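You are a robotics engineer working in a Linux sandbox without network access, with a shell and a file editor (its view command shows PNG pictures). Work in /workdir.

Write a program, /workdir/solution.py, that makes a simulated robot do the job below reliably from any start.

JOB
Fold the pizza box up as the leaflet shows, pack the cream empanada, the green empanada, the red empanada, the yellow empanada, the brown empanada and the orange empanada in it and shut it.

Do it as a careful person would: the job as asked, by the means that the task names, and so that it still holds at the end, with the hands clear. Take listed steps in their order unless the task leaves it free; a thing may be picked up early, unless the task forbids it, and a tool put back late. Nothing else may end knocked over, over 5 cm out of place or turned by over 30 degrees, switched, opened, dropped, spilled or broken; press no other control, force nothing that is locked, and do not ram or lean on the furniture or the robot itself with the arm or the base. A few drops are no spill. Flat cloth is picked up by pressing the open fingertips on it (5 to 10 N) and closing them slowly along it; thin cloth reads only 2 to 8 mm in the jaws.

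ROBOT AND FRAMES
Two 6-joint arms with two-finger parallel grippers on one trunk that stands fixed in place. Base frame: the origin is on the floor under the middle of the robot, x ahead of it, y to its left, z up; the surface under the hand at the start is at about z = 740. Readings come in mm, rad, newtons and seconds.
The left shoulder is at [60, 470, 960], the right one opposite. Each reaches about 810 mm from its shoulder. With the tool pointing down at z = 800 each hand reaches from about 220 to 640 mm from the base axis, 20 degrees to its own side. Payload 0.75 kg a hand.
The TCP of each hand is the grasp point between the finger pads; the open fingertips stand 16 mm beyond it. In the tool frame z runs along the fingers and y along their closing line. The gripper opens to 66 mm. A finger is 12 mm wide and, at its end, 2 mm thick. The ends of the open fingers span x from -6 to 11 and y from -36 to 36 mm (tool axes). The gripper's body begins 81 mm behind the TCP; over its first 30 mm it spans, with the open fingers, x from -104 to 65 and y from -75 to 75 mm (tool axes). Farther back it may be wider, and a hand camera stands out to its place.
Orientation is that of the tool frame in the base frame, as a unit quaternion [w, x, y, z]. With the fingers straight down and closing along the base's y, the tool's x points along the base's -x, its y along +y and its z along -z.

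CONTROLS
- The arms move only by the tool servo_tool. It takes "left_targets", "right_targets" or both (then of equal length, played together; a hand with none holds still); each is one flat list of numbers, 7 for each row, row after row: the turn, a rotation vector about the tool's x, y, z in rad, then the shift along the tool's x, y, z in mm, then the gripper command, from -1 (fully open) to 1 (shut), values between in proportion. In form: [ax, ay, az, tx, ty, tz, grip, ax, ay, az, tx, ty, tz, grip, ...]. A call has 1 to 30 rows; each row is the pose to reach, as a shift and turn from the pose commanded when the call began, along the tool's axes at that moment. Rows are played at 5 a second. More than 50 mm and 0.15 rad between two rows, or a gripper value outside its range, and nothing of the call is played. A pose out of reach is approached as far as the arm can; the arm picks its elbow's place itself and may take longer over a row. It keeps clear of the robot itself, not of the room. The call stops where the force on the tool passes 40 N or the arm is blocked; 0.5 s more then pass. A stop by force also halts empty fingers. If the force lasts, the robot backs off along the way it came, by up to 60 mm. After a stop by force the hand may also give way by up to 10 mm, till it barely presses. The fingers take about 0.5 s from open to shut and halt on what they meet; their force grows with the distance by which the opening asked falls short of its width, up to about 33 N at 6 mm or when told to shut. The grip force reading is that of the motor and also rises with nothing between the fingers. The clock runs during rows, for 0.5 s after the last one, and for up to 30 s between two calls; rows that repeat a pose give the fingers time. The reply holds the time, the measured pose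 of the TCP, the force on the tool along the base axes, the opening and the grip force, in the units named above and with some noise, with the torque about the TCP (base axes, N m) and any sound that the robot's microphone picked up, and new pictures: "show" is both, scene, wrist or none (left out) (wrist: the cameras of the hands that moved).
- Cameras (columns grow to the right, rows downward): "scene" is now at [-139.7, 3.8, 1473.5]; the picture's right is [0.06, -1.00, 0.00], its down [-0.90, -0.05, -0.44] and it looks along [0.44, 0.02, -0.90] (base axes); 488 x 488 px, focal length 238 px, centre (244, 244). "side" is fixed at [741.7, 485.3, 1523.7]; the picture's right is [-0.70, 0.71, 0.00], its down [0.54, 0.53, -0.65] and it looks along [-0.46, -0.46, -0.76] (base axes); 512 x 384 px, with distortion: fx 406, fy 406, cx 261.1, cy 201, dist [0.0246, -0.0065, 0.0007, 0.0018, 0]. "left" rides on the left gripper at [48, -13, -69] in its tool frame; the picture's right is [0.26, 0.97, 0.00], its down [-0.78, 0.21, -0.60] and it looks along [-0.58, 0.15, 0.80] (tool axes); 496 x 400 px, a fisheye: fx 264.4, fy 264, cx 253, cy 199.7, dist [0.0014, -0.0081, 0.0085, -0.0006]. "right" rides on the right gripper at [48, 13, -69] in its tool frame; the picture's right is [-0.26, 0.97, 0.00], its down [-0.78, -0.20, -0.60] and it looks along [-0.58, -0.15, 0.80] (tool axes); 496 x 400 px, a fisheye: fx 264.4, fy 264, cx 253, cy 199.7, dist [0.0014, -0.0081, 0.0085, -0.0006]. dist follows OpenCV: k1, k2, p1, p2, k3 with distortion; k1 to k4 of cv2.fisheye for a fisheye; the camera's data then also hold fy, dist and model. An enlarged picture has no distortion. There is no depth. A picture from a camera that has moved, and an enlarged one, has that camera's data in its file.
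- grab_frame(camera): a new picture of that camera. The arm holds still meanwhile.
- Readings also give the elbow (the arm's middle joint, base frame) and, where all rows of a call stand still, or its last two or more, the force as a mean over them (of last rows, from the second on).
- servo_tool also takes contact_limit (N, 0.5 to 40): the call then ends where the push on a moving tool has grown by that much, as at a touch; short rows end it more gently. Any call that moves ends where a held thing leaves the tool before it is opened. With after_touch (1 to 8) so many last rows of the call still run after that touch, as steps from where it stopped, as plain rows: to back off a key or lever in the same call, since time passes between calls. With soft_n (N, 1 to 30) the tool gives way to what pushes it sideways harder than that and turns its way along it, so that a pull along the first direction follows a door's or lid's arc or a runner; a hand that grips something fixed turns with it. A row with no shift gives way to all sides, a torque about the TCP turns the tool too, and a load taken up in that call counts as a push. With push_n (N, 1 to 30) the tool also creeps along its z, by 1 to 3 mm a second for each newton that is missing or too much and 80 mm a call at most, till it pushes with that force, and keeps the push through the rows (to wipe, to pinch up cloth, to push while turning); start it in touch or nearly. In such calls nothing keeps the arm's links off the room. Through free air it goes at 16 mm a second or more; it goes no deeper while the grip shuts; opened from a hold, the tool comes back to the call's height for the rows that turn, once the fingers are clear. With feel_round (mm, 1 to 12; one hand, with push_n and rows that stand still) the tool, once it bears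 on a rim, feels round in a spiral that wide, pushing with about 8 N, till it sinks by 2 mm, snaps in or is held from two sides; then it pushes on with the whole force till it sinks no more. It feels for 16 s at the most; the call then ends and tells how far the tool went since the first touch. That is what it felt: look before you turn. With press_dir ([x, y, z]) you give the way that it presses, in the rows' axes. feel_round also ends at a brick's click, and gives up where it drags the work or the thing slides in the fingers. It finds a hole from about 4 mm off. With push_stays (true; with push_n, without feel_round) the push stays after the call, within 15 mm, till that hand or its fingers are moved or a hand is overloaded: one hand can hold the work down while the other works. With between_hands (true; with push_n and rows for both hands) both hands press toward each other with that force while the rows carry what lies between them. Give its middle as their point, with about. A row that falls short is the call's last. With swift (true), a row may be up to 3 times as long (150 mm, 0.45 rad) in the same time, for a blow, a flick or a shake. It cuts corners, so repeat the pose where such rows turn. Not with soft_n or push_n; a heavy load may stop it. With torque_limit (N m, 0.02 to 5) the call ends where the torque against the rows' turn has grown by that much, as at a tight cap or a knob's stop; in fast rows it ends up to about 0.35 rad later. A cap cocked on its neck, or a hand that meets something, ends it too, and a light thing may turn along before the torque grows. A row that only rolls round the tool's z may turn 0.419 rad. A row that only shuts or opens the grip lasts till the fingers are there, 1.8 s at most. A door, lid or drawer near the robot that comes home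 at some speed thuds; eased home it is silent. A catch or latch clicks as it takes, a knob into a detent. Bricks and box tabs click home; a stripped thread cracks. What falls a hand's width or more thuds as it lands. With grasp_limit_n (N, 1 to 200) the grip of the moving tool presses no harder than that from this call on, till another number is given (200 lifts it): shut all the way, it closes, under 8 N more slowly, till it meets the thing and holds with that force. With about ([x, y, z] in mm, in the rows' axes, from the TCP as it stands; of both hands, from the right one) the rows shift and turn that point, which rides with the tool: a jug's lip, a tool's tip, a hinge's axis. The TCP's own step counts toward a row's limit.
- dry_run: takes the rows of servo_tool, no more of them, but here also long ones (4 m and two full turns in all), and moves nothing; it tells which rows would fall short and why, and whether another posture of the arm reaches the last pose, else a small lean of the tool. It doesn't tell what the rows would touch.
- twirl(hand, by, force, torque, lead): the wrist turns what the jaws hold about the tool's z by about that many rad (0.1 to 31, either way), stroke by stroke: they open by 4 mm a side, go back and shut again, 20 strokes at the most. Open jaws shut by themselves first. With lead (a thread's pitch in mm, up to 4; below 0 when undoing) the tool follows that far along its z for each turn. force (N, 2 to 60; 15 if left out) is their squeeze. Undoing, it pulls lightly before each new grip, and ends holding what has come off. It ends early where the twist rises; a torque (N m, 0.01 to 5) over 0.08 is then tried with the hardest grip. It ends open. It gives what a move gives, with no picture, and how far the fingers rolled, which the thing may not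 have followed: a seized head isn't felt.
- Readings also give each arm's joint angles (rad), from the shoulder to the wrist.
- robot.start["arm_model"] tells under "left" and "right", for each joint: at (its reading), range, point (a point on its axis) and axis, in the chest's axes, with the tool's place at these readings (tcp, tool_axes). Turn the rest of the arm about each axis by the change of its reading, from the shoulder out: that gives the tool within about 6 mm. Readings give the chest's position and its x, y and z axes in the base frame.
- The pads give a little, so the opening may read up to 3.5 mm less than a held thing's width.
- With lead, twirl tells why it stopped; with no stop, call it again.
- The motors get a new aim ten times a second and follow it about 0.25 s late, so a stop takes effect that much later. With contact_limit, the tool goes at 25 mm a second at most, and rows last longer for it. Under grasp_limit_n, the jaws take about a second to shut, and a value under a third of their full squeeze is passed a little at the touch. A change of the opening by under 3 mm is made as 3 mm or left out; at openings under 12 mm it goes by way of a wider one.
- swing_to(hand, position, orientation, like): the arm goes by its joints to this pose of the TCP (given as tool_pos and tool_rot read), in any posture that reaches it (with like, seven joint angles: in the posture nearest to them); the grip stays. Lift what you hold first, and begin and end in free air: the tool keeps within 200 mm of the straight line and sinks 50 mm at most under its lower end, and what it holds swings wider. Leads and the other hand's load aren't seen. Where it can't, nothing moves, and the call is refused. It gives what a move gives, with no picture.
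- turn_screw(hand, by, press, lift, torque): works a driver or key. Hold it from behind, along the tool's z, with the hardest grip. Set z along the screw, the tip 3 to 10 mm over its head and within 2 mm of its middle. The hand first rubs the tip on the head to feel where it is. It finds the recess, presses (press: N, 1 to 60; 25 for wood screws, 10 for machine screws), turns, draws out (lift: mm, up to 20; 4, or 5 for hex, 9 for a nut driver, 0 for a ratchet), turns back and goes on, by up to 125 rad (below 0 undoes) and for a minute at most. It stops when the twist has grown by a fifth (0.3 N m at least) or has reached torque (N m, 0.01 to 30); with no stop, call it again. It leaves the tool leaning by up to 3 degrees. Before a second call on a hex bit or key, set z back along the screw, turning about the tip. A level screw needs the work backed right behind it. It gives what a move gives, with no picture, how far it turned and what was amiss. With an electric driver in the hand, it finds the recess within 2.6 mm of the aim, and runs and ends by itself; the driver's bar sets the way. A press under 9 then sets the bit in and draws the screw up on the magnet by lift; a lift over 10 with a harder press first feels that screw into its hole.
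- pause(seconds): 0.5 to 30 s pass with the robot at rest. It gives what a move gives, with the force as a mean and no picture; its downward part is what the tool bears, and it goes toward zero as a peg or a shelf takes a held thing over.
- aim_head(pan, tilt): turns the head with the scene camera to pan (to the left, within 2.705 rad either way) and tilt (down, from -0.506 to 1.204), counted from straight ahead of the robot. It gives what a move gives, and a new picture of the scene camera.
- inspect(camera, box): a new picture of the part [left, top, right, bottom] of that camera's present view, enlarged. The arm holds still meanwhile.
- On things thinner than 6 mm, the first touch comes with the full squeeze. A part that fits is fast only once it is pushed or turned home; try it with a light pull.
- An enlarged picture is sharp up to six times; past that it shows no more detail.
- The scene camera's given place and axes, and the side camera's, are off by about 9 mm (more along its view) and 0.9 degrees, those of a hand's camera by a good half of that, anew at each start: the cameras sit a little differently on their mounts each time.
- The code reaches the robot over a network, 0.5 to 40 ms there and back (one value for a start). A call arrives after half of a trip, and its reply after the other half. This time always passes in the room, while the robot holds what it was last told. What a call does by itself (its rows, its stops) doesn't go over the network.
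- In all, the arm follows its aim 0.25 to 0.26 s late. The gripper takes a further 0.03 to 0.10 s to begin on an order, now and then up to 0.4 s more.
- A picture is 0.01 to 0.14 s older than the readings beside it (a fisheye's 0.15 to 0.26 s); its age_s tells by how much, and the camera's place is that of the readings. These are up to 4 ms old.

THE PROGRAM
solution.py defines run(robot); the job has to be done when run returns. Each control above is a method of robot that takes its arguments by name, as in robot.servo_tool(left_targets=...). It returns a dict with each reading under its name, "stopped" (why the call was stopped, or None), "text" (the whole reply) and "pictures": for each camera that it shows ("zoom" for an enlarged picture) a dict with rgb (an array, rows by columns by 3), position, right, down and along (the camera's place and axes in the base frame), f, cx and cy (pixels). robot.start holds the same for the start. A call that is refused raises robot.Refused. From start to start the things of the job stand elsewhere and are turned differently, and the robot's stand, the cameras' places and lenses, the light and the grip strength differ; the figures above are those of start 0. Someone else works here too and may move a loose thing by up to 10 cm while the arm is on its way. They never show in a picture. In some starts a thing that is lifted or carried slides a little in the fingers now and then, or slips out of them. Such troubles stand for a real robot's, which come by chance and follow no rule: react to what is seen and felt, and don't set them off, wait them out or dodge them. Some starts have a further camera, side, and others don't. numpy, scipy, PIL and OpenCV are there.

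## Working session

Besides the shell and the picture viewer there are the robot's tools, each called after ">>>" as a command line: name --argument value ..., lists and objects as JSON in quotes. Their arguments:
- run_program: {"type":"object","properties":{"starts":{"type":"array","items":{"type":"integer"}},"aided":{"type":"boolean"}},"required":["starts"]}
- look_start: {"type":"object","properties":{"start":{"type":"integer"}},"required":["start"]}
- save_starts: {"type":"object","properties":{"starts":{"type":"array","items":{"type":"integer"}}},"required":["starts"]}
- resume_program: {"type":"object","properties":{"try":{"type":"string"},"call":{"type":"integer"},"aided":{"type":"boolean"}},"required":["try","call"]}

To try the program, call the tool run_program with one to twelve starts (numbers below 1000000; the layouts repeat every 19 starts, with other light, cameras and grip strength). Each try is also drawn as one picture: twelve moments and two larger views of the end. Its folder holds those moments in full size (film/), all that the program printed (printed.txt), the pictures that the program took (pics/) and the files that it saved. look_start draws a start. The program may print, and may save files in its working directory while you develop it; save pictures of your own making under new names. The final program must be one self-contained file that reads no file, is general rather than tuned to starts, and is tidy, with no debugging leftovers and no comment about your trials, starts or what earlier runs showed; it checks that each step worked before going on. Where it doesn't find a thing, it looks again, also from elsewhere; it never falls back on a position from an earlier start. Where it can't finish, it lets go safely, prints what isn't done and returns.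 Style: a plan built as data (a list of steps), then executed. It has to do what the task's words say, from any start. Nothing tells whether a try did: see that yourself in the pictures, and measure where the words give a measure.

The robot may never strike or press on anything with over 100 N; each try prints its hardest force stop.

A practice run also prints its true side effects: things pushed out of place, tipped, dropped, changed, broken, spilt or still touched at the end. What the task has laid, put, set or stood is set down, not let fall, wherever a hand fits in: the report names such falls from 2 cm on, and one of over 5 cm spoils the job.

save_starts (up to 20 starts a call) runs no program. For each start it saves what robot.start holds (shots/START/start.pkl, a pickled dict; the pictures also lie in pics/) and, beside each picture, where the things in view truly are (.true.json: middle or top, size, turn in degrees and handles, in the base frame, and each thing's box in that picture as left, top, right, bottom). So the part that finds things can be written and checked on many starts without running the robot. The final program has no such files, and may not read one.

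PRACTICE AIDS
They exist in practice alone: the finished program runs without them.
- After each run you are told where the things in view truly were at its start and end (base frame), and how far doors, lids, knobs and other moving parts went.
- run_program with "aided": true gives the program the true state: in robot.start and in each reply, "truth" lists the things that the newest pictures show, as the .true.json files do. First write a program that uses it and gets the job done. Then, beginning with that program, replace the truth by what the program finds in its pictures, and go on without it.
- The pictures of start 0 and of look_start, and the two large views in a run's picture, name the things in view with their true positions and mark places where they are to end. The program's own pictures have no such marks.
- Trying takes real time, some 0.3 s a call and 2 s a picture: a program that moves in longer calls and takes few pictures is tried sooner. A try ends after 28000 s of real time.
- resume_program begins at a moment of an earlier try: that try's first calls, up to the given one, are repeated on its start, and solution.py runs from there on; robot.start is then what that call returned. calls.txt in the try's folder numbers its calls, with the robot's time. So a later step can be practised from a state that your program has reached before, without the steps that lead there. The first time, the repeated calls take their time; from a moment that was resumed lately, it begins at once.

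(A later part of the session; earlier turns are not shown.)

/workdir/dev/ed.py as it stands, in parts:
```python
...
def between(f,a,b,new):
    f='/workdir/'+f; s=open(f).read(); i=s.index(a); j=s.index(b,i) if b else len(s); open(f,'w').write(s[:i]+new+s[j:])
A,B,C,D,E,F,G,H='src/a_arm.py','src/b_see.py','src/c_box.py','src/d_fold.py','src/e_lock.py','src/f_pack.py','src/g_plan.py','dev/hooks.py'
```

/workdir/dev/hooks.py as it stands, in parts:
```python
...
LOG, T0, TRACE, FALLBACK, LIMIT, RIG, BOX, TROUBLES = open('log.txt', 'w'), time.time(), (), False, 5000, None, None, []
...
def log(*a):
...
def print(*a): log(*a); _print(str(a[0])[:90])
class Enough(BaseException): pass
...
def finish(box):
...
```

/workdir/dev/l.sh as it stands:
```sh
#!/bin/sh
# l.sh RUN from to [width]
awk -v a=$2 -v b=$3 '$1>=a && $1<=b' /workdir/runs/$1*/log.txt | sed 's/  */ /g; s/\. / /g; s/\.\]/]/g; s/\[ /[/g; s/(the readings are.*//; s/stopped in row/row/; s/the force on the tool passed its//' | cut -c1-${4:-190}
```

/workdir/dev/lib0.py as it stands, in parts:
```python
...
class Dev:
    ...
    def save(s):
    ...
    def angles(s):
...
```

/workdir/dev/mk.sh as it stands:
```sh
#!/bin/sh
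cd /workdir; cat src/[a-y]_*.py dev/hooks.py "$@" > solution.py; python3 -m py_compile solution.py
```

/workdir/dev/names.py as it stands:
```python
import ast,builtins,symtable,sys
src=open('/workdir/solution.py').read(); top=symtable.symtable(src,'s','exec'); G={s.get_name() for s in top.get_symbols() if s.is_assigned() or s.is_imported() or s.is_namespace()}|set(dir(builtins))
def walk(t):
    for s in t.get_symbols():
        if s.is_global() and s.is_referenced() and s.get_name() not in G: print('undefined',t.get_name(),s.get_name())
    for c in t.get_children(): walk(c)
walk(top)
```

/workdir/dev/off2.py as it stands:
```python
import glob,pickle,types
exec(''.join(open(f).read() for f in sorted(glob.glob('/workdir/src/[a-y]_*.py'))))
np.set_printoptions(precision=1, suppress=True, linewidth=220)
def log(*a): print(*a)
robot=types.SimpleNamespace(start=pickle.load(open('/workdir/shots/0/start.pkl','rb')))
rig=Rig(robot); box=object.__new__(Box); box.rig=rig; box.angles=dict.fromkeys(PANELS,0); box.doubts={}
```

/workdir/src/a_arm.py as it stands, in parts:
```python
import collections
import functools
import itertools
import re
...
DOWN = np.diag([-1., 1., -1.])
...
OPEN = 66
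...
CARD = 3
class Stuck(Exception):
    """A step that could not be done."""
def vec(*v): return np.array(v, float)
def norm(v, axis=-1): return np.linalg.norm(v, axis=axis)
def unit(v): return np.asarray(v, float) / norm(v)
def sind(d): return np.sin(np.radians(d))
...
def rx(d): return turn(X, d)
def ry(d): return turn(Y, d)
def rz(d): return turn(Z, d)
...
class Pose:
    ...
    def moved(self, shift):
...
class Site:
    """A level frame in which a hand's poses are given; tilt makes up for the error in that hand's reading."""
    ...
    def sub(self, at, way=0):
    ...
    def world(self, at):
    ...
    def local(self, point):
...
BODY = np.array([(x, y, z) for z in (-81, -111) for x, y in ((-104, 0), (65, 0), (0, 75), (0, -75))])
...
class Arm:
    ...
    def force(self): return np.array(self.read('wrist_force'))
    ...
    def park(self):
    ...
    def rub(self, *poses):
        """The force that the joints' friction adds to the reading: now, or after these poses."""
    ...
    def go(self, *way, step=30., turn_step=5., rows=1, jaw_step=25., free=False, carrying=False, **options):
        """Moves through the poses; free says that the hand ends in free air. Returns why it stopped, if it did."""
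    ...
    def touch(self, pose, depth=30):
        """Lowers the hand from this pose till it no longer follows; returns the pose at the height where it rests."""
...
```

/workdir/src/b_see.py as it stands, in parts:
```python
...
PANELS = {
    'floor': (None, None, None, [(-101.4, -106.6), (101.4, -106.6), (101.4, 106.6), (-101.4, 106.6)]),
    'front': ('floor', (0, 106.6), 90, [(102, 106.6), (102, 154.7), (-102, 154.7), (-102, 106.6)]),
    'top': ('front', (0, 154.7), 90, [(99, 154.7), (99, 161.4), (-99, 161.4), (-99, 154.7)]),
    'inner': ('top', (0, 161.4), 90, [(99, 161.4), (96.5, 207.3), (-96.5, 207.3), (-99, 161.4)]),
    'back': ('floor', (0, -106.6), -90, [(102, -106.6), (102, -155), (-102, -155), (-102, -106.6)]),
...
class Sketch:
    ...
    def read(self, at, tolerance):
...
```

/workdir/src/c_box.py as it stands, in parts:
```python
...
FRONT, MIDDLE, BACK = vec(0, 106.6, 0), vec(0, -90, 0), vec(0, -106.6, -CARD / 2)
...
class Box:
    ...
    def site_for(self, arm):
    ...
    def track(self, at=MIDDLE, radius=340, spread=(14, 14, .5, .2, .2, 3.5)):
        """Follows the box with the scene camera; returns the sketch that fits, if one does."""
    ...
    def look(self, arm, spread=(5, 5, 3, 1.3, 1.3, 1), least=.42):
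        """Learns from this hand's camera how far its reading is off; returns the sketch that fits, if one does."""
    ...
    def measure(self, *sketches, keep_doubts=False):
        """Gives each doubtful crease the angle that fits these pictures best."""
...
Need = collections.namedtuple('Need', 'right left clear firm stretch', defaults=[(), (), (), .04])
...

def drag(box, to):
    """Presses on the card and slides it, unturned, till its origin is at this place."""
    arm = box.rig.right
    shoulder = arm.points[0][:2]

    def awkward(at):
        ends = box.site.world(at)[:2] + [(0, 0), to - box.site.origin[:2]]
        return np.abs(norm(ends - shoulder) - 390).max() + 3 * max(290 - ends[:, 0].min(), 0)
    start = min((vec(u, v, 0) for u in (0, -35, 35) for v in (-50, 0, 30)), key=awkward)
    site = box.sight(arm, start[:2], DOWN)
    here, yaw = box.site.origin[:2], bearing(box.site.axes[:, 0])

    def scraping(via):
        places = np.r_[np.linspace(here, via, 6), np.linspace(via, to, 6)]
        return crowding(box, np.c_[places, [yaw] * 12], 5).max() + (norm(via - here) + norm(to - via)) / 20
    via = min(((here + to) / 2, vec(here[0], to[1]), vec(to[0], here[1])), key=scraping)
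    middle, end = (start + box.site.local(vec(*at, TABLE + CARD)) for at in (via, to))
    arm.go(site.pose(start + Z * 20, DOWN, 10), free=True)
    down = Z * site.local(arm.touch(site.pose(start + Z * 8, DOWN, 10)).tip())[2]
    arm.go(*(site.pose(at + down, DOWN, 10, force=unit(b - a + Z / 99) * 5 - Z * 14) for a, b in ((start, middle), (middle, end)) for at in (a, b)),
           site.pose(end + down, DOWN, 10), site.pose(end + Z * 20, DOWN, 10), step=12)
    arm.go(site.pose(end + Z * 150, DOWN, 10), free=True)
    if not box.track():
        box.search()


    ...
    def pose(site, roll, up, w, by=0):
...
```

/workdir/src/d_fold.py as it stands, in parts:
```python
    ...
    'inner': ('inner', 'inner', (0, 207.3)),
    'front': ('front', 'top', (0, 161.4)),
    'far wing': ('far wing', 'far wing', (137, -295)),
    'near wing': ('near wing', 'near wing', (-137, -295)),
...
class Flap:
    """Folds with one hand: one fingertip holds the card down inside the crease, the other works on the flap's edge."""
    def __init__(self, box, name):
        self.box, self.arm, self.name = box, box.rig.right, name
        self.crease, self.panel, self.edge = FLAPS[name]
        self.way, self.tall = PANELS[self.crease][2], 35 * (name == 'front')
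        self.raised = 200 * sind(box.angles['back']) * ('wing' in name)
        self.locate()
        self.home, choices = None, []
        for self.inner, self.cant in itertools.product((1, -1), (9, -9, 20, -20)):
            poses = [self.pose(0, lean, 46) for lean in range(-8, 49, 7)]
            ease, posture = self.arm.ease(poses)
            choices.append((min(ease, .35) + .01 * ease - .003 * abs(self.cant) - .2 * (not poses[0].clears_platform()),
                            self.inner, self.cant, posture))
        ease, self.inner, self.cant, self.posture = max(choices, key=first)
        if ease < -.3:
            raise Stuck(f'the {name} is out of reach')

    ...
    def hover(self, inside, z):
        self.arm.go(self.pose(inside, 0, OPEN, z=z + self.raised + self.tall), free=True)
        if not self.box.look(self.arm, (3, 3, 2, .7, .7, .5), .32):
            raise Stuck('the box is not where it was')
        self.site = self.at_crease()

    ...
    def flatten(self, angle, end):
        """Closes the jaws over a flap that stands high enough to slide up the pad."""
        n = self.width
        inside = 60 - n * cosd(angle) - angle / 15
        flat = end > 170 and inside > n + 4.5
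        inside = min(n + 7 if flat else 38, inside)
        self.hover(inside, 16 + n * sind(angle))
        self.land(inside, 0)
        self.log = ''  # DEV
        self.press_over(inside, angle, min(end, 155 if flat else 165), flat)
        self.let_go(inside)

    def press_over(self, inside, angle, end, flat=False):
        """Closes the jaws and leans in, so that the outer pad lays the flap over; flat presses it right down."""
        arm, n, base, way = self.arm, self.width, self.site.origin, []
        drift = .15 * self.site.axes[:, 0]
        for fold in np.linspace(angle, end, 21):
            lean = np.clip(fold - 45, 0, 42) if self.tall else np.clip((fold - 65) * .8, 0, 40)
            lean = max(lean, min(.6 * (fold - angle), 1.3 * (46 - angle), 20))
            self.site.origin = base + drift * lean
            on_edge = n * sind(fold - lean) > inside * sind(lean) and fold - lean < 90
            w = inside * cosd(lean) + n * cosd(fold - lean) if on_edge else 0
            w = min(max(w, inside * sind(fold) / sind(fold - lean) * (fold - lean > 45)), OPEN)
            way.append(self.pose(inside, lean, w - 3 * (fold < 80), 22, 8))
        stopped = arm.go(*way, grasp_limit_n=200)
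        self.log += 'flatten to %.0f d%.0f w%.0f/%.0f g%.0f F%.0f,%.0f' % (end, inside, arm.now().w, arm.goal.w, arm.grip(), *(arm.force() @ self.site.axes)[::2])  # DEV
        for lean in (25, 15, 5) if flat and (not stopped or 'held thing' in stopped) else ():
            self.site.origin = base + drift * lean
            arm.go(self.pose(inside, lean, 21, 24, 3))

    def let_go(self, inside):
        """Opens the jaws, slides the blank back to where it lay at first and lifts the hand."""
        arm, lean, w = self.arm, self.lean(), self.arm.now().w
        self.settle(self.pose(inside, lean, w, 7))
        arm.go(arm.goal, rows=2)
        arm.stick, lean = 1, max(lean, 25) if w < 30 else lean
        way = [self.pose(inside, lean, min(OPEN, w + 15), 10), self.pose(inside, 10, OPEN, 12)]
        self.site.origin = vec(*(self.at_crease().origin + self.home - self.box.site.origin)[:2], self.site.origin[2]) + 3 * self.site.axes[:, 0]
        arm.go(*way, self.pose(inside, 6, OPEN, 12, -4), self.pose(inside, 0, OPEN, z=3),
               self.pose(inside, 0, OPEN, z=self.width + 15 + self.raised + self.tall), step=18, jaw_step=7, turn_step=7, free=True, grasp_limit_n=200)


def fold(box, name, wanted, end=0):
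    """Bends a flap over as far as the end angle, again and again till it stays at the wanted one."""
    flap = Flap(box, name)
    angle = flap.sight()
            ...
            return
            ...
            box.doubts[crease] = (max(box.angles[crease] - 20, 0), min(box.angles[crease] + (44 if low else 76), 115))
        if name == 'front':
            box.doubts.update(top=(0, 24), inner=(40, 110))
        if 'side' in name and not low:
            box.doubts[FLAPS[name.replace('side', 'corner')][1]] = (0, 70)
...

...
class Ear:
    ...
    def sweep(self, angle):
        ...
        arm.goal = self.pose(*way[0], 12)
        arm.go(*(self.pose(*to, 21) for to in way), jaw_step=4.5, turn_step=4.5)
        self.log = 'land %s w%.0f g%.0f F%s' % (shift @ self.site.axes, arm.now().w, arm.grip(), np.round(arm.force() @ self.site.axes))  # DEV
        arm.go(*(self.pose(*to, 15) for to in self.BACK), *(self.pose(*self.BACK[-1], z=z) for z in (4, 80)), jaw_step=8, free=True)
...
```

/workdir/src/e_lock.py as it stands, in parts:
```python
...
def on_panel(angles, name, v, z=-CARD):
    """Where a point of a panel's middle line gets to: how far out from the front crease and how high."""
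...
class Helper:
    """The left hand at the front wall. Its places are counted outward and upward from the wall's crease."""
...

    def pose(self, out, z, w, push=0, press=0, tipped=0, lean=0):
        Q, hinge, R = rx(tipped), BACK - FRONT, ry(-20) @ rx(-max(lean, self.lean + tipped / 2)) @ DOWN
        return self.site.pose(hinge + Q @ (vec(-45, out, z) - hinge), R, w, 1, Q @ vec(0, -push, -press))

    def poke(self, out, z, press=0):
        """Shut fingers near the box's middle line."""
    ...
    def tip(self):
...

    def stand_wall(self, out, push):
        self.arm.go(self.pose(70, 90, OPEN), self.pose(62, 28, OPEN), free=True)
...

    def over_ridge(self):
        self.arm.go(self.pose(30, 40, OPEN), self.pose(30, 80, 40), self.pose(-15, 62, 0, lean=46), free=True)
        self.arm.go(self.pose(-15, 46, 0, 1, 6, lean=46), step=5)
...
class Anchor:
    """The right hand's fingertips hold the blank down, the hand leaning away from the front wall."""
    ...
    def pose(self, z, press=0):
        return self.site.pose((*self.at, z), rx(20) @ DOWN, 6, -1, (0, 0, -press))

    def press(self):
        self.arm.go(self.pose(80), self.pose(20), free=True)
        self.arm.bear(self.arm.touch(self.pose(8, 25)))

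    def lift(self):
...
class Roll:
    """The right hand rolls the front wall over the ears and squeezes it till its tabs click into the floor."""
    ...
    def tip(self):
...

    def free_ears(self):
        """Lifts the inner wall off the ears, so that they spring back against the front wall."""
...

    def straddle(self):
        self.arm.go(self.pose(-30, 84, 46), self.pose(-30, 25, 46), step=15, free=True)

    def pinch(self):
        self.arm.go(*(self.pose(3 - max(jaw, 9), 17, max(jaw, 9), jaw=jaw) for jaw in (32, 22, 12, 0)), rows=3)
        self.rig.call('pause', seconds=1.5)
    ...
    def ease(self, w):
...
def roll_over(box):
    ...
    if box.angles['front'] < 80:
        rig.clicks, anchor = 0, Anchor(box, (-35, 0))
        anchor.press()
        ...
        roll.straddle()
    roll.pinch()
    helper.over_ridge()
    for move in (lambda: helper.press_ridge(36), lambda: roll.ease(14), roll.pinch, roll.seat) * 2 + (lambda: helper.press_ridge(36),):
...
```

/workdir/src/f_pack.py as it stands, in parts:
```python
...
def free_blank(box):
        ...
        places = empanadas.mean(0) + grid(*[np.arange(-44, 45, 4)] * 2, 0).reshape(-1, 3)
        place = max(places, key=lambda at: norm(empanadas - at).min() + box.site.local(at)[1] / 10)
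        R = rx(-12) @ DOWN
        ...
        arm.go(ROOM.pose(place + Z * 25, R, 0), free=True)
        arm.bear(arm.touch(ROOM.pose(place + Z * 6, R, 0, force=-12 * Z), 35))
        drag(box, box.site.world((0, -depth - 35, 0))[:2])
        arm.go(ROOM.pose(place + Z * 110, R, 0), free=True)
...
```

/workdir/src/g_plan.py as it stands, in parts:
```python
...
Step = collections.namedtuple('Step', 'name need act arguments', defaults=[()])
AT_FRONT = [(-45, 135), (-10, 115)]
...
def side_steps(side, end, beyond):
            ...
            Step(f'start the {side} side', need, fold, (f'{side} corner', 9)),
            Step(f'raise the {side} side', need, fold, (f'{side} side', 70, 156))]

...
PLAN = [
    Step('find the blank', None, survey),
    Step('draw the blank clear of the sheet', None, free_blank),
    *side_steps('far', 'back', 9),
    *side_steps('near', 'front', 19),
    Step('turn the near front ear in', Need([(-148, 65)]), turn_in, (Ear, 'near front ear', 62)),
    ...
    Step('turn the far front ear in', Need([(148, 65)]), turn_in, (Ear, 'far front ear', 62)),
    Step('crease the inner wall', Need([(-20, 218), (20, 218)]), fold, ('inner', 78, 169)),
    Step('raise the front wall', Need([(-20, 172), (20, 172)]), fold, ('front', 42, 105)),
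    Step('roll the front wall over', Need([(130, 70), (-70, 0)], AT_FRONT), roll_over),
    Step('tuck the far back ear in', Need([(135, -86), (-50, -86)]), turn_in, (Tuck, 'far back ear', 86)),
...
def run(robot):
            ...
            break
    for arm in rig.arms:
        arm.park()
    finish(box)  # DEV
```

```bash
cd /workdir; cat > dev/t.py <<'E'
exec(open('dev/off2.py').read())
for nm,x,y,yaw in (('far side',349,-314,37),('far side',384,-278,14),('far side',354,-135,-13),('far side',481,-305,-45),('far side',411,-184,-17),('near side',397,-153,-14),('near side',392,-325,-26),('near side',450,-398,3),('far side',434,-405,11)):
    box.site=Site(vec(x,y,743),rz(yaw)); box.angles[nm]=64
    f=Flap(box,nm); p=f.pose(34,40,41)
    C=np.array([(a,b,-81) for a in (-104,65) for b in (-62,62)]+[(48,13,-69)])
    print(nm,yaw,f.inner,f.cant,'%.2f'%rig.right.ease([p])[0],(p.p+C@p.R.T)[:,2]-740, (p.p+BODY[:4]@p.R.T)[:,2]-740, 'wrist',p.p-rig.right.hand*p.R[:,2])
E
python3 dev/t.py; python3 -c "
from PIL import Image
im=Image.open('runs/117_start28/film/03_209s.png'); print(im.size)"
```

```text
far side 37 -1 9 0.50 [ 25.3 104.   62.4 141.1  97.4] [ 64.7 101.7 135.1  39.9] wrist [ 339.7 -398.4  915.5]
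far side 14 1 -9 0.45 [104.   25.3 141.1  62.4  80.9] [ 64.7 101.7  39.9 135.1] wrist [ 322.2 -270.9  915.5]
far side -13 1 9 0.56 [152.   73.3 115.   36.2  62.2] [112.6  75.6  42.2 137.5] wrist [ 285.9 -171.9  917.8]
far side -45 1 9 0.61 [152.   73.3 115.   36.2  62.2] [112.6  75.6  42.2 137.5] wrist [ 403.7 -300.2  917.8]
far side -17 1 9 0.50 [152.   73.3 115.   36.2  62.2] [112.6  75.6  42.2 137.5] wrist [ 340.5 -216.1  917.8]
near side -14 -1 -9 0.33 [ 73.3 152.   36.2 115.   78.7] [112.6  75.6 137.5  42.2] wrist [ 456.6 -153.7  917.8]
near side -26 -1 9 0.43 [ 25.3 104.   62.4 141.1  97.4] [ 64.7 101.7 135.1  39.9] wrist [ 482.4 -272.5  915.5]
near side 3 1 9 0.43 [152.   73.3 115.   36.2  62.2] [112.6  75.6  42.2 137.5] wrist [ 503.9 -318.8  917.8]
far side 11 1 -20 0.54 [ 84.6   5.9 144.8  66.1  82.9] [ 45.2 105.5  34.7 129.9] wrist [ 367.7 -355.6  903.7]
(640, 400)
```

View /workdir/runs/117_start28/film/03_209s.png

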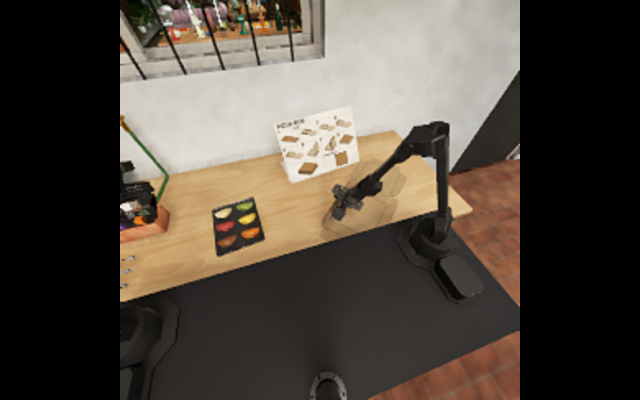

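```bash
cd /workdir; cat dev/m.py; grep -n "zoom" runs/117_start34/pics.txt | awk -F: '{print $2}' | sed -n 75,100p | tr '\n' ' '; ls runs/117_start34/pics | wc -l; ls runs/117_start34/pics | sed -n 1,6p
```

```text
#!/usr/bin/env python3
"""m.py RUN [cols] name name ... -> tmp/m.png montage"""
import sys,glob,os,numpy as np
from PIL import Image,ImageDraw
a=sys.argv[1:]
run=sorted(glob.glob(f'/workdir/runs/{a[0]}*'))[-1] if a[0]!='last' else sorted(glob.glob('/workdir/runs/*'))[-1]
cols=int(a[1]); S=int(a[2]); fs=[]
allp=sorted(glob.glob(f'{run}/pics/*.png'),key=lambda f:int(os.path.basename(f).split('_')[0]))
mine=dict(zip([f for f in allp if not os.path.basename(f).startswith('000')],open(run+'/pics.txt').read().split())) if os.path.exists(run+'/pics.txt') else {}
for n in a[3:]:
    if mine and n.replace('-','').isdigit(): lo,hi=int(n.split('-')[0]),int(n.split('-')[-1]); fs+=[f for f in mine if lo<=int(mine[f].split('_')[0])<=hi]; continue
    if ':' in n:
        k,lo,hi=n.split(':'); fs+=[f for f in allp if k in os.path.basename(f)][int(lo) if lo else None:int(hi) if hi else None]; continue
    fs+=sorted(glob.glob(f'{run}/pics/{n}*.png')) or sorted(glob.glob(f'{run}/{n}'))
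rows=(len(fs)+cols-1)//cols
M=Image.new('RGB',(cols*S,rows*S))
for i,f in enumerate(fs):
    im=Image.open(f).convert('RGB'); k=S/max(im.size); im=im.resize((int(im.width*k),int(im.height*k)),Image.LANCZOS)
    ImageDraw.Draw(im).text((3,3),mine.get(f,os.path.basename(f)[:-4]),fill=(255,0,255))
    M.paste(im,((i%cols)*S,(i//cols)*S))
M.save('/workdir/tmp/m.png'); print(run,len(fs))
613_zoom 615_zoom 617_zoom 619_zoom 621_zoom 623_zoom 625_zoom 627_zoom 629_zoom 631_zoom 633_zoom 635_zoom 637_zoom 639_zoom 641_zoom 643_zoom 645_zoom 647_zoom 649_zoom 651_zoom 653_zoom 655_zoom 657_zoom 663_zoom 667_zoom 676_zoom 464
000_left.json
000_left.png
000_right.json
000_right.png
000_scene.json
000_scene.png
```

```bash
cd /workdir; python3 -c "
from PIL import Image
a=Image.open('start0/pics/000_side.png').convert('RGB'); b=Image.open('start0/pics/000_scene.png').convert('RGB'); print(a.size,b.size)
M=Image.new('RGB',(1000,488)); M.paste(a,(0,0)); M.paste(b,(512,0)); M.save('tmp/m.png')"
```

```text
(512, 384) (488, 488)
```

View /workdir/tmp/m.png

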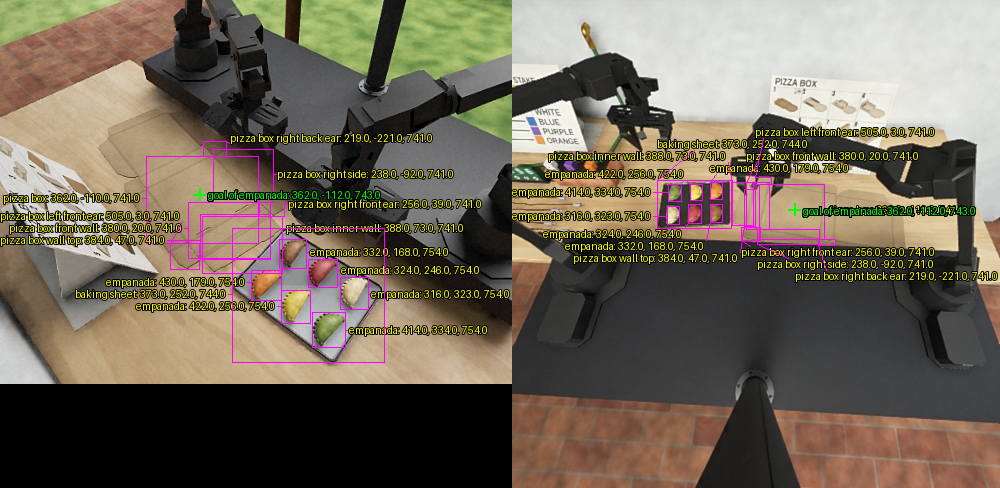

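```bash
cd /workdir; sh dev/l.sh 117_start34 523 625 150 | grep -v -E "track|look" | cut -c1-128 | sed -n 1,36p; grep -l "heard.*click" runs/*/log.txt | tail -4
```

```text
523 measure front 45/51 top 22/4 inner 58/66
523 front flatten to 105 d8 w29/31 g3 F1,24 => 47 [426 -534 -18 t0] fs=69 ns=69 front=51 top=4 inner=66 ffe=74 nfe=74 fbe=72' nb
523 STEP roll the front wall over sim 763 real 1196 [426 -534 -18 t0] fs=69 ns=69 front=51 top=4 inner=66 ffe=74 nfe=74 fbe=72 n
565 arranged [395.8 -317.1 -3.5] strain 11.8 crowd 0.4
571 > press r [-37 -106 19] w6 g0 F[1 0 1] [399 -319 -4 t0] front=51 top=4 inner=66 ffe=74' nfe=74 fs=71 ns=69 
576 > bear r [-35 -106 0] w5 g0 F[4 3 7] [400 -318 -4 t0] front=51 top=4 inner=66 ffe=74' nfe=74 fs=71 ns=69 
578 > bear r [-36 -107 0] w4 g0 F[4 3 13] [400 -318 -4 t0] front=51 top=4 inner=66 ffe=74' nfe=74 fs=71 ns=69 
580 > bear r [-35 -107 -0] w4 g0 F[4 2 27] [400 -318 -4 t0] front=51 top=4 inner=66 ffe=74' nfe=74 fs=71 ns=69 
587 > stand_wall l [-42 57 40] w66 g0 F[-2 4 3] [400 -318 -4 t0] front=50 top=4 inner=66 ffe=74' nfe=74 fs=71 ns=69 
589 > stand_wall l [-48 12 34] w66 g0 F[-4 11 4] [400 -318 -4 t0] front=87 top=3 inner=70 ffe=74' nfe=100 fs=71 ns=69 
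591 > hold l [-46 9 23] w66 g1 F[-3 13 9] [399 -318 -4 t0] front=95 top=3 inner=68 ffe=74' nfe=111 fs=72 ns=70 
593 > hold l [-46 10 22] w66 g0 F[4 -4 4] [399 -318 -4 t0] front=95 top=3 inner=69 ffe=74' nfe=111 fs=72 ns=71 
595 > hold l [-46 11 22] w66 g0 F[3 -4 6] [399 -318 -4 t0] front=94 top=3 inner=71 ffe=74' nfe=110 fs=72 ns=71 
597 > hold l [-47 10 21] w66 g0 F[-2 3 10] [399 -318 -4 t0] front=94 top=3 inner=71 ffe=74' nfe=112 fs=73 ns=71 
599 > lift r [-38 -107 11] w6 g0 F[2 0 -4] [399 -318 -4 t0] front=94 top=3 inner=74 ffe=74' nfe=112 fs=74 ns=72 
601 > lift r [-34 -106 101] w6 g0 F[0 0 -2] [399 -318 -4 t0] front=94 top=3 inner=74 ffe=109 nfe=112 fs=74 ns=72 
605 measure front 93/94 top 2/3 inner 77/77 ffe 91/109 BAD nfe 112/113
607 > turn_down r [61 -30 85] w46 g0 F[-4 -2 0] [399 -318 -4 t0] front=93 top=4 inner=79 ffe=109 nfe=114 fs=75 ns=74 
609 > turn_down r [59 -31 55] w47 g2 F[-5 -4 17] [399 -318 -4 t0] front=93 top=4 inner=80 ffe=109 nfe=114 fs=76 ns=75 
611 > back_wall l [-47 10 17] w66 g0 F[-3 9 4] [400 -319 -4 t0] front=93 top=4 inner=82 ffe=110 nfe=115 fs=76 ns=76 
613 > turn_down r [59 -30 54] w44 g2 F[0 -4 14] [400 -319 -4 t0] front=92 top=4 inner=83 ffe=109 nfe=114 fs=77 ns=76 
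615 > turn_down r [59 -30 53] w44 g3 F[-1 -6 19] [400 -319 -4 t0] front=92 top=4 inner=85 ffe=109 nfe=114 fs=78 ns=77 
617 > turn_down r [60 -30 53] w45 g4 F[0 -9 26] [400 -319 -4 t0] front=92 top=4 inner=86 ffe=110 nfe=115 fs=78 ns=78 
619 > turn_down r [60 -32 51] w44 g2 F[-1 -3 27] [400 -319 -4 t0] front=94 top=5 inner=86 ffe=112 nfe=118 fs=80 ns=80 
621 > turn_down r [59 -31 51] w45 g6 F[-5 -14 30] [400 -319 -4 t0] front=93 top=6 inner=86 ffe=112 nfe=118 fs=80 ns=80 
623 > turn_down r [60 -32 50] w44 g0 F[-1 -1 27] [400 -319 -4 t0] front=93 top=8 inner=86 ffe=113 nfe=119 fs=81 ns=81 
625 > turn_down r [60 -31 50] w45 g5 F[-4 -13 29] [400 -319 -4 t0] front=93 top=7 inner=88 ffe=112 nfe=118 fs=81 ns=82 
```

```bash
cd /workdir; grep -l -i "click" runs/*/printed.txt runs/*/log.txt 2>/dev/null | tail -12 | tr '\n' ' '; sh dev/l.sh 117_start28 820 960 150 | grep -E "stand_wall|hold|lift|turn_down|back_wall" | cut -c1-128 | sed 's/\[[0-9]* -[0-9]* -*[0-9]* t0\]//' | sed -n 2,14p
```

```text
runs/082_start4/printed.txt runs/097_start4/printed.txt 868 > stand_wall l [-49 10 33] w66 g0 F[-1 7 2]  front=79 inner=80 ffe=73' nfe=86 fs=71 ns=72 
870 > hold l [-52 9 23] w57 g1 F[-0 2 3]  front=78 inner=78 ffe=73' nfe=85 fs=71 ns=72 
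872 > hold l [-52 11 22] w57 g3 F[-0 -2 6]  front=77 inner=80 ffe=73' nfe=85 fs=71 ns=72 
874 > hold l [-52 10 21] w57 g3 F[-2 2 8]  front=78 inner=81 ffe=73' nfe=86 fs=72 ns=72 
876 > hold l [-53 10 20] w57 g3 F[-1 1 9]  front=78 inner=82 ffe=73' nfe=86 fs=72 ns=72 
878 > lift r [-40 -111 9] w6 g0 F[1 0 -3]  front=77 inner=84 ffe=73' nfe=86 fs=72 ns=73 
880 > lift r [-36 -108 99] w6 g0 F[-1 0 -2]  front=77 inner=84 ffe=87 nfe=85 fs=73 ns=73 
886 > turn_down r [61 -29 84] w46 g0 F[-4 -4 0]  front=76 inner=88 ffe=86 nfe=85 fs=74 ns=75 
888 > turn_down r [59 -30 63] w47 g3 F[-5 -6 23]  front=75 inner=91 ffe=86 nfe=85 fs=75 ns=76 
890 > back_wall l [-50 9 16] w66 g0 F[-2 5 2]  front=76 inner=93 ffe=87 nfe=86 fs=76 ns=76 
892 > turn_down r [59 -29 60] w44 g2 F[1 -1 10]  front=75 inner=95 ffe=87 nfe=85 fs=77 ns=77 
894 > turn_down r [59 -29 59] w44 g2 F[2 -2 14]  front=75 inner=96 ffe=87 nfe=86 fs=78 ns=78 
896 > turn_down r [59 -29 57] w45 g4 F[2 -7 20]  front=75 inner=98 ffe=87 nfe=86 fs=79 ns=79 
```

```bash
cd /workdir; sh dev/l.sh 117_start24 233 262 150; echo; sh dev/l.sh 117_start33 16 75 140
```

```text
233 look right 0.58 [6.1 -6.3 -0.4] [0.8 0.1 0.4]
233 measure ns 79/80 nfe 0/-1
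233 near side flatten to 156 d36 w18/16 g11 F7,27 => 79 [494 -320 -39 t0] fs=74 ns=80 fbe=-2' nbe=-4
233 STEP turn the near front ear in sim 329 real 532 [494 -320 -39 t0] fs=74 ns=80 fbe=-2 nbe=-4
233 arranged [491.4 -318.2 -38.1] strain 0.0 crowd 0.0
235 track 0.60 [492 -318] -38 err [-2.5 1.9] 1.0
237 look right 0.59 [6.6 -3.3 3 ] [-0 0.2 -0.4]
240 look right 0.47 [2.8 -6 3.9] [0.6 -0.6 0.5]
246 track 0.07 WEAK [492 -318] -38 err [128.5 -15.1] 63.0
248 look right 0.09 WEAK [2.8 -6 3.9] [0.6 -0.6 0.5]
248 TROUBLE the box is not where it was
248 STEP turn the near front ear in 1 sim 356 real 576 [363 -303 -101 t0] fs=74 ns=79 back=-2 nfe=36 fbe=-2 nbe=-4
251 track 0.06 WEAK [492 -318] -38 err [128.5 -15.1] 63.0
253 track 0.27 WEAK [348 -43] 1 err [-15 260.3] 101.7
255 track 0.07 WEAK [31 -390] 26 err [-331.9 -86.8] 127.1
257 track 0.19 WEAK [313 -311] 1 err [-49.7 -8.5] 101.8
257 TROUBLE the box is not to be seen
257 STEP turn the near front ear in 2 sim 360 real 607 [363 -303 -101 t0] fs=74 ns=79 back=-2 nfe=36 nbe=-4
258 track 0.19 WEAK [313 -311] 1 err [-49.7 -8.5] 101.8
260 track 0.29 WEAK [115 -337] 1 err [-248.1 -34.4] 101.8
262 track 0.44 WEAK [114 -214] 1 err [-249 89.3] 102.2

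16 STEP draw the blank clear of the sheet sim 18 real 28 [379 -256 -13 t0]
31 track 0.59 [371 -256] -13 err [-7.5 -0.2] -0.5
33 look right 0.57 [-1.7 -1.9 2.8] [1.7 2.5 -0.5]
41 track 0.64 [366 -264] -15 err [-7.2 -0.4] -0.3
48 track 0.66 [366 -264] -15 err [-7.4 -0.4] -0.3
49 TROUBLE the sheet still lies on the blank
49 STEP draw the blank clear of the sheet 1 sim 54 real 96 [373 -264 -15 t0]
50 track 0.66 [366 -264] -15 err [-7.5 -0.3] -0.3
66 track 0.60 [366 -264] -15 err [-7.4 -0.2] -0.3
68 look right 0.57 [-2.1 -1.9 2.8] [1.7 2.5 -0.6]
```

```bash
cd /workdir; ls runs/117_start24/film | tr '\n' ' '; sed -n 238,247p runs/117_start24/calls.txt | tr '\n' ';'; echo; grep -h -E "ear land" runs/117_start*/log.txt | sed 's/  */ /g' | cut -c1-90; python3 dev/m.py 117_start33 3 400 31 41 48
```

```text
00_0s.png 01_12s.png 02_31s.png 03_56s.png 04_85s.png 05_108s.png 06_130s.png 07_165s.png 08_209s.png 09_260s.png 10_322s.png 11_394s.png 238 338.3 s servo_tool;239 339.4 s pause;240 339.4 s grab_frame;241 341.2 s servo_tool;242 342.1 s servo_tool;243 349.2 s servo_tool;244 352.7 s servo_tool;245 354.4 s servo_tool;246 354.4 s inspect;247 356.4 s pause;
467 near front ear land [-4.3 -2.3 -2.8] w9 g2 F[ 5. 5. 11.] => 76
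483 near back ear land [-3.1 -0.6 -0.8] w8 g0 F[ 5. -2. 7.] => 74
517 far back ear land [-3.4 -0.6 -2.1] w8 g0 F[-5. -2. 19.] => 72
596 far front ear land [-5.4 -0.8 -1.1] w7 g0 F[-7. -1. 22.] => 71
394 near front ear land [-4.1 0.3 -2.4] w8 g0 F[ 6. 1. 10.] => 75
410 near back ear land [-3.6 1.9 -1.6] w7 g11 F[ 2. -4. 10.] => 75
436 far back ear land [-2.7 -0.5 -0.7] w8 g0 F[-6. -1. 21.] => 75
464 far front ear land [-3.4 -0.5 -0.5] w9 g0 F[-6. -2. 21.] => 73
577 near front ear land [-3.8 -2. -0.9] w9 g0 F[-0. 0. 4.] => 76
606 near back ear land [-3. -1. 0.9] w8 g0 F[7. 1. 9.] => 76
622 far back ear land [-3.7 -0.6 -1.4] w8 g0 F[-4. -2. 20.] => 73
638 far front ear land [-2. -0.1 -0. ] w9 g0 F[-7. -2. 22.] => 70
278 near front ear land [ 0.8 -4.1 -2.4] w10 g0 F[-2. -0. 3.] => 73
337 near back ear land [-2.6 1.9 -1.5] w9 g0 F[ 4. -4. 7.] => 77
353 far back ear land [-3.9 1.1 -1.8] w9 g0 F[-7. 3. 22.] => 75
369 far front ear land [-2.9 -0.7 -0.7] w8 g0 F[-8. 2. 24.] => 70
309 near front ear land [-1.3 -2. -4.7] w9 g0 F[ 6. 3. 10.] => 73
325 near back ear land [-4.4 0.5 -1.7] w9 g4 F[ 3. -3. 8.] => 78
341 far back ear land [-3.5 -0.7 -0.9] w9 g0 F[-7. 1. 22.] => 74
357 far front ear land [-2.3 -2.2 -0.8] w8 g0 F[-9. -1. 24.] => 74
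289 near front ear land [-1. -3.1 -1.7] w9 g0 F[4. 6. 7.] => 71
334 near back ear land [-4. -2. -1.2] w8 g0 F[ 3. -2. 12.] => 74
350 far back ear land [-1.4 -2. -0. ] w9 g0 F[-6. -4. 21.] => 71
366 far front ear land [1.4 0.5 0.9] w8 g14 F[-8. -4. 22.] => 74
/workdir/runs/117_start33 3
```

View /workdir/tmp/m.png

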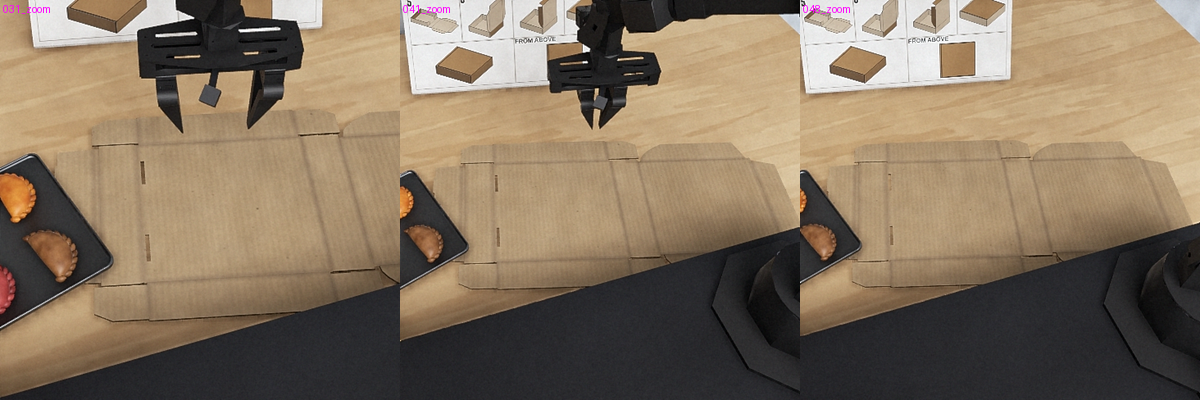

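```bash
cd /workdir; cp -r src old/src5; cat dev/ed.py | head -20; cat > tmp/e.py <<'E'
exec(open('dev/ed.py').read())
D='src/d_fold.py'; E='src/e_lock.py'; C='src/c_box.py'; F='src/f_pack.py'; G='src/g_plan.py'
sub(D,"""    'front': ('front', 'top', (0, 161.4)),
""","")
sub(D,"""        self.way, self.tall = PANELS[self.crease][2], 35 * (name == 'front')
        self.raised = 200 * sind(box.angles['back']) * ('wing' in name)
""","""        self.way, self.raised = PANELS[self.crease][2], 200 * sind(box.angles['back']) * ('wing' in name)
""")
sub(D,"itertools.product((1, -1), (9, -9, 20, -20)):","((1, 9), (-1, -9), (1, 20), (-1, -20)):")
sub(D,"z=z + self.raised + self.tall)","z=z + self.raised)")
sub(D,"self.raised + self.tall), step=18","self.raised), step=18")
sub(D,"""        inside = min(n + 7 if flat else 38, inside)
""","""        inside = min(n + 7 * flat, inside)
""")
sub(D,"min(end, 155 if flat else 165), flat)","min(end, 155 if flat else 120 + 52 * inside / n), flat)")
sub(D,"""            lean = np.clip(fold - 45, 0, 42) if self.tall else np.clip((fold - 65) * .8, 0, 40)
            lean = max(lean, min(""","""            lean = max(np.clip((fold - 65) * .8, 0, 40), min(""")
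sub(D,"""        if name == 'front':
            box.doubts.update(top=(0, 24), inner=(40, 110))
""","")
sub(D,"""        arm.go(*(self.pose(*to, 21) for to in way), jaw_step=4.5, turn_step=4.5)
""","""        press, self.log = 22, ''
        for part in (way[:-7], way[-7:-6], way[-6:-4], way[-4:]):
            arm.go(*(self.pose(*to, press) for to in part), jaw_step=4.5, turn_step=4.5)
            self.log += ' %.0f%+.0f' % (arm.force()[2], -arm.rub()[2])  # DEV
            press += np.clip(22 - (arm.force() - arm.rub())[2], -6, 8) * bool(part)
""")
sub(D,"self.log = 'land %s w","self.log += ' land %s w")
sub(C,"def drag(box, to):","def drag(box, to, press=14):")
sub(C,"force=unit(b - a + Z / 99) * 5 - Z * 14)","force=(unit(b - a + Z / 99) * .36 - Z) * press)")
sub(F,"force=-12 * Z), 35))","force=-5 * Z), 35))")
sub(F,"norm(empanadas - at).min() + box.site.local(at)[1] / 10)","min(norm(empanadas - at).min(), 44) + box.site.local(at)[1] / 10)")
sub(F,"drag(box, box.site.world((0, -depth - 35, 0))[:2])","drag(box, box.site.world((0, -depth - 35, 0))[:2], 30)")
between(E,"    def pose(self, out, z, w, push=0, press=0, tipped=0, lean=0):","    def poke(","""    def pose(self, out, z, w, push=0, press=0, tipped=0, lean=0, aside=-45):
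        Q, hinge, R = rx(tipped), BACK - FRONT, ry(-20) @ rx(-max(lean, self.lean + tipped / 2)) @ DOWN
        return self.site.pose(hinge + Q @ (vec(aside, out, z) - hinge), R, w, 1, Q @ vec(0, -push, -press))

""")
between(E,"    def stand_wall(self, out, push):","    def over_ridge(","""    def lift_wall(self):
        \"\"\"Feels for the table and for the fold under the inner wall, and carries that fold up on the lower fingertip.\"\"\"
        arm = self.arm

        def at_fold(angle, radius, push=0, lift=0):
            Q = rx(angle)
            return self.pose(*(Q @ (0, radius, 0))[1:], OPEN, *(Q @ (0, push, -lift))[1:], aside=5)
        arm.go(at_fold(0, 90).moved(Z * 110), at_fold(0, 115).moved(Z * 45), at_fold(0, 78).moved(Z * 9), free=True)
        self.site.origin[2] += arm.touch(at_fold(0, 74).moved(Z * 5)).p[2] - at_fold(0, 74).p[2]
        for radius in range(58, 40, -3):
            arm.go(at_fold(0, radius, 8, -2), step=5)
            if ((arm.force() - arm.rub()) @ self.site.axes)[1] > 10:
                break
        log('   fold at', self.tip(), self.site.origin - self.box.site_for(arm).world(FRONT), arm.force(), arm.rub())  # DEV
        self.site = self.site.sub((0, self.tip()[1] - 56, 0))
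        arm.go(at_fold(0, 56, 17), rows=2)
        arm.go(*(at_fold(angle, 56, 17, lift) for angle, lift in ((2, 5), (8, 9), (16, 11), (24, 9), (34, 6))), step=3)
        arm.go(*(at_fold(angle, 56, push, 4) for angle, push in ((45, 12), (60, 8), (75, 6), (88, 6))), step=6)
        arm.go(at_fold(70, 64), at_fold(50, 70), at_fold(40, 110), step=10, free=True)

    def stand_wall(self, out, push):
        self.arm.go(self.pose(85, 70, OPEN), self.pose(62, 28, OPEN), free=True)
        self.arm.go(self.pose(45, 26, OPEN), self.pose(out, 30, OPEN, push), step=5)

    def turn_down(self):
        \"\"\"The upper fingertip leads the inner wall down while the lower one stays behind the front wall.\"\"\"
        _, along, down = self.pose(0, 0, 0).R[:, 1] @ self.site.tilt @ self.site.axes

        def leading(inner):
            for v in range(195, 175, -1):
                out, z = on_panel({'front': 90, 'top': 4, 'inner': inner}, 'inner', v)
                w = (4 - out) / along
                if z + w * down > 6:
                    break
            return self.pose(4, z + 2 + w * down, w, max(110 - inner, 0) / 10, (inner - 60) / 12)
        self.stand_wall(4, 6)
        self.arm.go(*map(leading, range(60, 101, 10)), step=4, jaw_step=4)
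        self.arm.go(*map(leading, range(110, 141, 10)), step=4, jaw_step=4)

""")
sub(E,"self.arm.go(self.pose(30, 40, OPEN), self.pose(30, 80, 40)","self.arm.go(self.pose(6, 16, OPEN), self.pose(30, 40, OPEN), self.pose(30, 80, 40)")
sub(E,"rx(20) @ DOWN, 6, -1, (0, 0, -press))","rx(27) @ DOWN, 6, -1, (0, 0, -press))")
sub(E,"self.arm.touch(self.pose(8, 25))","self.arm.touch(self.pose(8, 29))")
between(E,"    def free_ears(self):","    def pinch(self):","""    def straddle(self):
        self.arm.go(self.pose(-42, 84, 58), self.pose(-42, 25, 58), step=15, free=True)

""")
sub(E,"for jaw in (32, 22, 12, 0)), rows=3)","for jaw in (42, 32, 22, 12, 0)), rows=3)")
between(E,"        rig.clicks, anchor = 0, Anchor","    roll.pinch()\n    helper.over_ridge()","""        rig.clicks, anchor = 0, Anchor(box, (-10, 42))
        anchor.press()
        helper = Helper(box)
        box.doubts.update({'front': (0, 70), 'inner': (30, 100), 'far front ear': (50, 100), 'near front ear': (50, 100)})
        if box.angles['front'] < 38:
            helper.lift_wall()
            box.measure(*filter(None, [box.look(rig.left), box.track(FRONT, 200)]), keep_doubts=True)
            if box.angles['front'] < 38:
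                raise Stuck('the front wall does not stay up')
        helper.turn_down()
        anchor.lift()
        box.angles.update({'front': 90, 'top': 5, 'inner': 130, 'far front ear': 90, 'near front ear': 90})
        box.doubts = {'front': (40, 96), 'inner': (60, 150)}
    else:
        helper = Helper(box)
    roll = Roll(box)
    box.doubts.update(front=(40, 96), top=(0, 90), inner=(50, 120))
    roll.straddle()
""")
sub(G,"(f'{side} side', 70, 156))]","(f'{side} side', 83, 165))]")
sub(G,"""fold, ('inner', 78, 169)),
    Step('raise the front wall', Need([(-20, 172), (20, 172)]), fold, ('front', 42, 105)),
    Step('roll the front wall over', Need([(130, 70), (-70, 0)], AT_FRONT), roll_over),""","""fold, ('inner', 52, 135)),
    Step('raise the front wall and roll it over', Need([(130, 70), (-70, 0)], AT_FRONT + [(5, 200)]), roll_over),""")
sub(G,"""    for arm in rig.arms:
        arm.park()
    finish""","""    for arm in rig.arms:
        with contextlib.suppress(Stuck, robot.Refused):
            arm.park()
    finish""")
sub('src/a_arm.py',"import collections\n","import collections\nimport contextlib\n")
E
python3 tmp/e.py; cat > dev/u1.py <<'E'
FALLBACK=True; LIMIT=2000; TRACE=('roll',)
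def setup(robot):
    between('find the','roll it')
    _roll=PLAN[-1].act
    def once(box):
        try: _roll(box)
        except Stuck as e: log('TROUBLE', e)
        finish(box); raise Enough('roll')
    PLAN[-1]=PLAN[-1]._replace(act=once)
E
sh dev/mk.sh dev/u1.py; python3 dev/names.py; sed -n '/^def roll_over/,/^# ---/p' src/e_lock.py | head -32 | tail -14; cat dev/s.py
```

```text
def sub(f,a,b,n=1):
    f='/workdir/'+f; s=open(f).read(); assert s.count(a)>=1,(f,a); open(f,'w').write(s.replace(a,b) if n==0 else s.replace(a,b,n))
def between(f,a,b,new):
    f='/workdir/'+f; s=open(f).read(); i=s.index(a); j=s.index(b,i) if b else len(s); open(f,'w').write(s[:i]+new+s[j:])
A,B,C,D,E,F,G,H='src/a_arm.py','src/b_see.py','src/c_box.py','src/d_fold.py','src/e_lock.py','src/f_pack.py','src/g_plan.py','dev/hooks.py'
    roll = Roll(box)
    box.doubts.update(front=(40, 96), top=(0, 90), inner=(50, 120))
    roll.straddle()
    roll.pinch()
    helper.over_ridge()
    for move in (lambda: helper.press_ridge(36), lambda: roll.ease(14), roll.pinch, roll.seat) * 2 + (lambda: helper.press_ridge(36),):
        if rig.clicks < 2:
            move()
    roll.let_go()
    helper.leave()
    box.angles.update({name: 90 for name in PANELS if name in ('top', 'inner') or 'front' in name or 'side' in name})
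    box.doubts = {'front': (40, 92)}
    box.sight(rig.right, (0, 0), DOWN)
    if box.angles['front'] < 80 or not rig.clicks:
#!/usr/bin/env python3
"""s.py RUN : one line per step"""
import sys,glob,re
for d in sorted(glob.glob('/workdir/runs/%s*'%sys.argv[1])):
    out=''
    for l in open(d+'/log.txt'):
        m=re.match(r'(\d+) STEP (.*?) (\d?) sim (\d+)',l)
        if m: out+=' | %s%s@%s'%(''.join(w[0] for w in m[2].split() if w!='the'),m[3],m[1]); continue
        m=re.match(r'\d+ ([a-z ]+?) (c |flatten|land|w\d).*=> (-?\d+)',l)
        if m: out+=' %s%s'%({'c ':'s','flatten':'f','land':''}.get(m[2],'b'),m[3])
        elif 'TROUBLE' in l: out+=' T<%s>'%l.split('TROUBLE')[1].strip()[4:26]
        elif 'passed its limit' in l: out+='!'
        elif 'out of reach' in l: out+='R'
        elif 'BAD' in l: out+='?'
        elif 'WEAK' in l: out+='w'
        elif ' END ' in l or 'ENOUGH' in l or 'Error' in l: out+=' '+l.strip()[:60]
    print(d.split('/')[-1],out)
```

```bash
cd /workdir; cat > tmp/e.py <<'E'
exec(open('dev/ed.py').read())
sub(E,"lean=0, aside=-45):","lean=0):"); sub(E,"vec(aside, out, z)","vec(-45, out, z)")
sub(E,"""            Q = rx(angle)
            return self.pose(*(Q @ (0, radius, 0))[1:], OPEN, *(Q @ (0, push, -lift))[1:], aside=5)
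""","""            Q, R = rx(angle), rx(-min(self.lean, 42 + angle / 3)) @ DOWN
            return self.site.pose(Q @ (0, radius, 0), R, OPEN, 1, Q @ (0, -push, lift))
""")
sub(E,"""step=10, free=True)

    def stand_wall""","""step=10, free=True)
        self.site = self.site.sub(CARD * Z)

    def stand_wall""")
sub(G,"[(5, 200)]","[(0, 195)]")
E
python3 tmp/e.py; sh dev/mk.sh dev/u1.py; python3 dev/names.py
```

```text
(no output)
```

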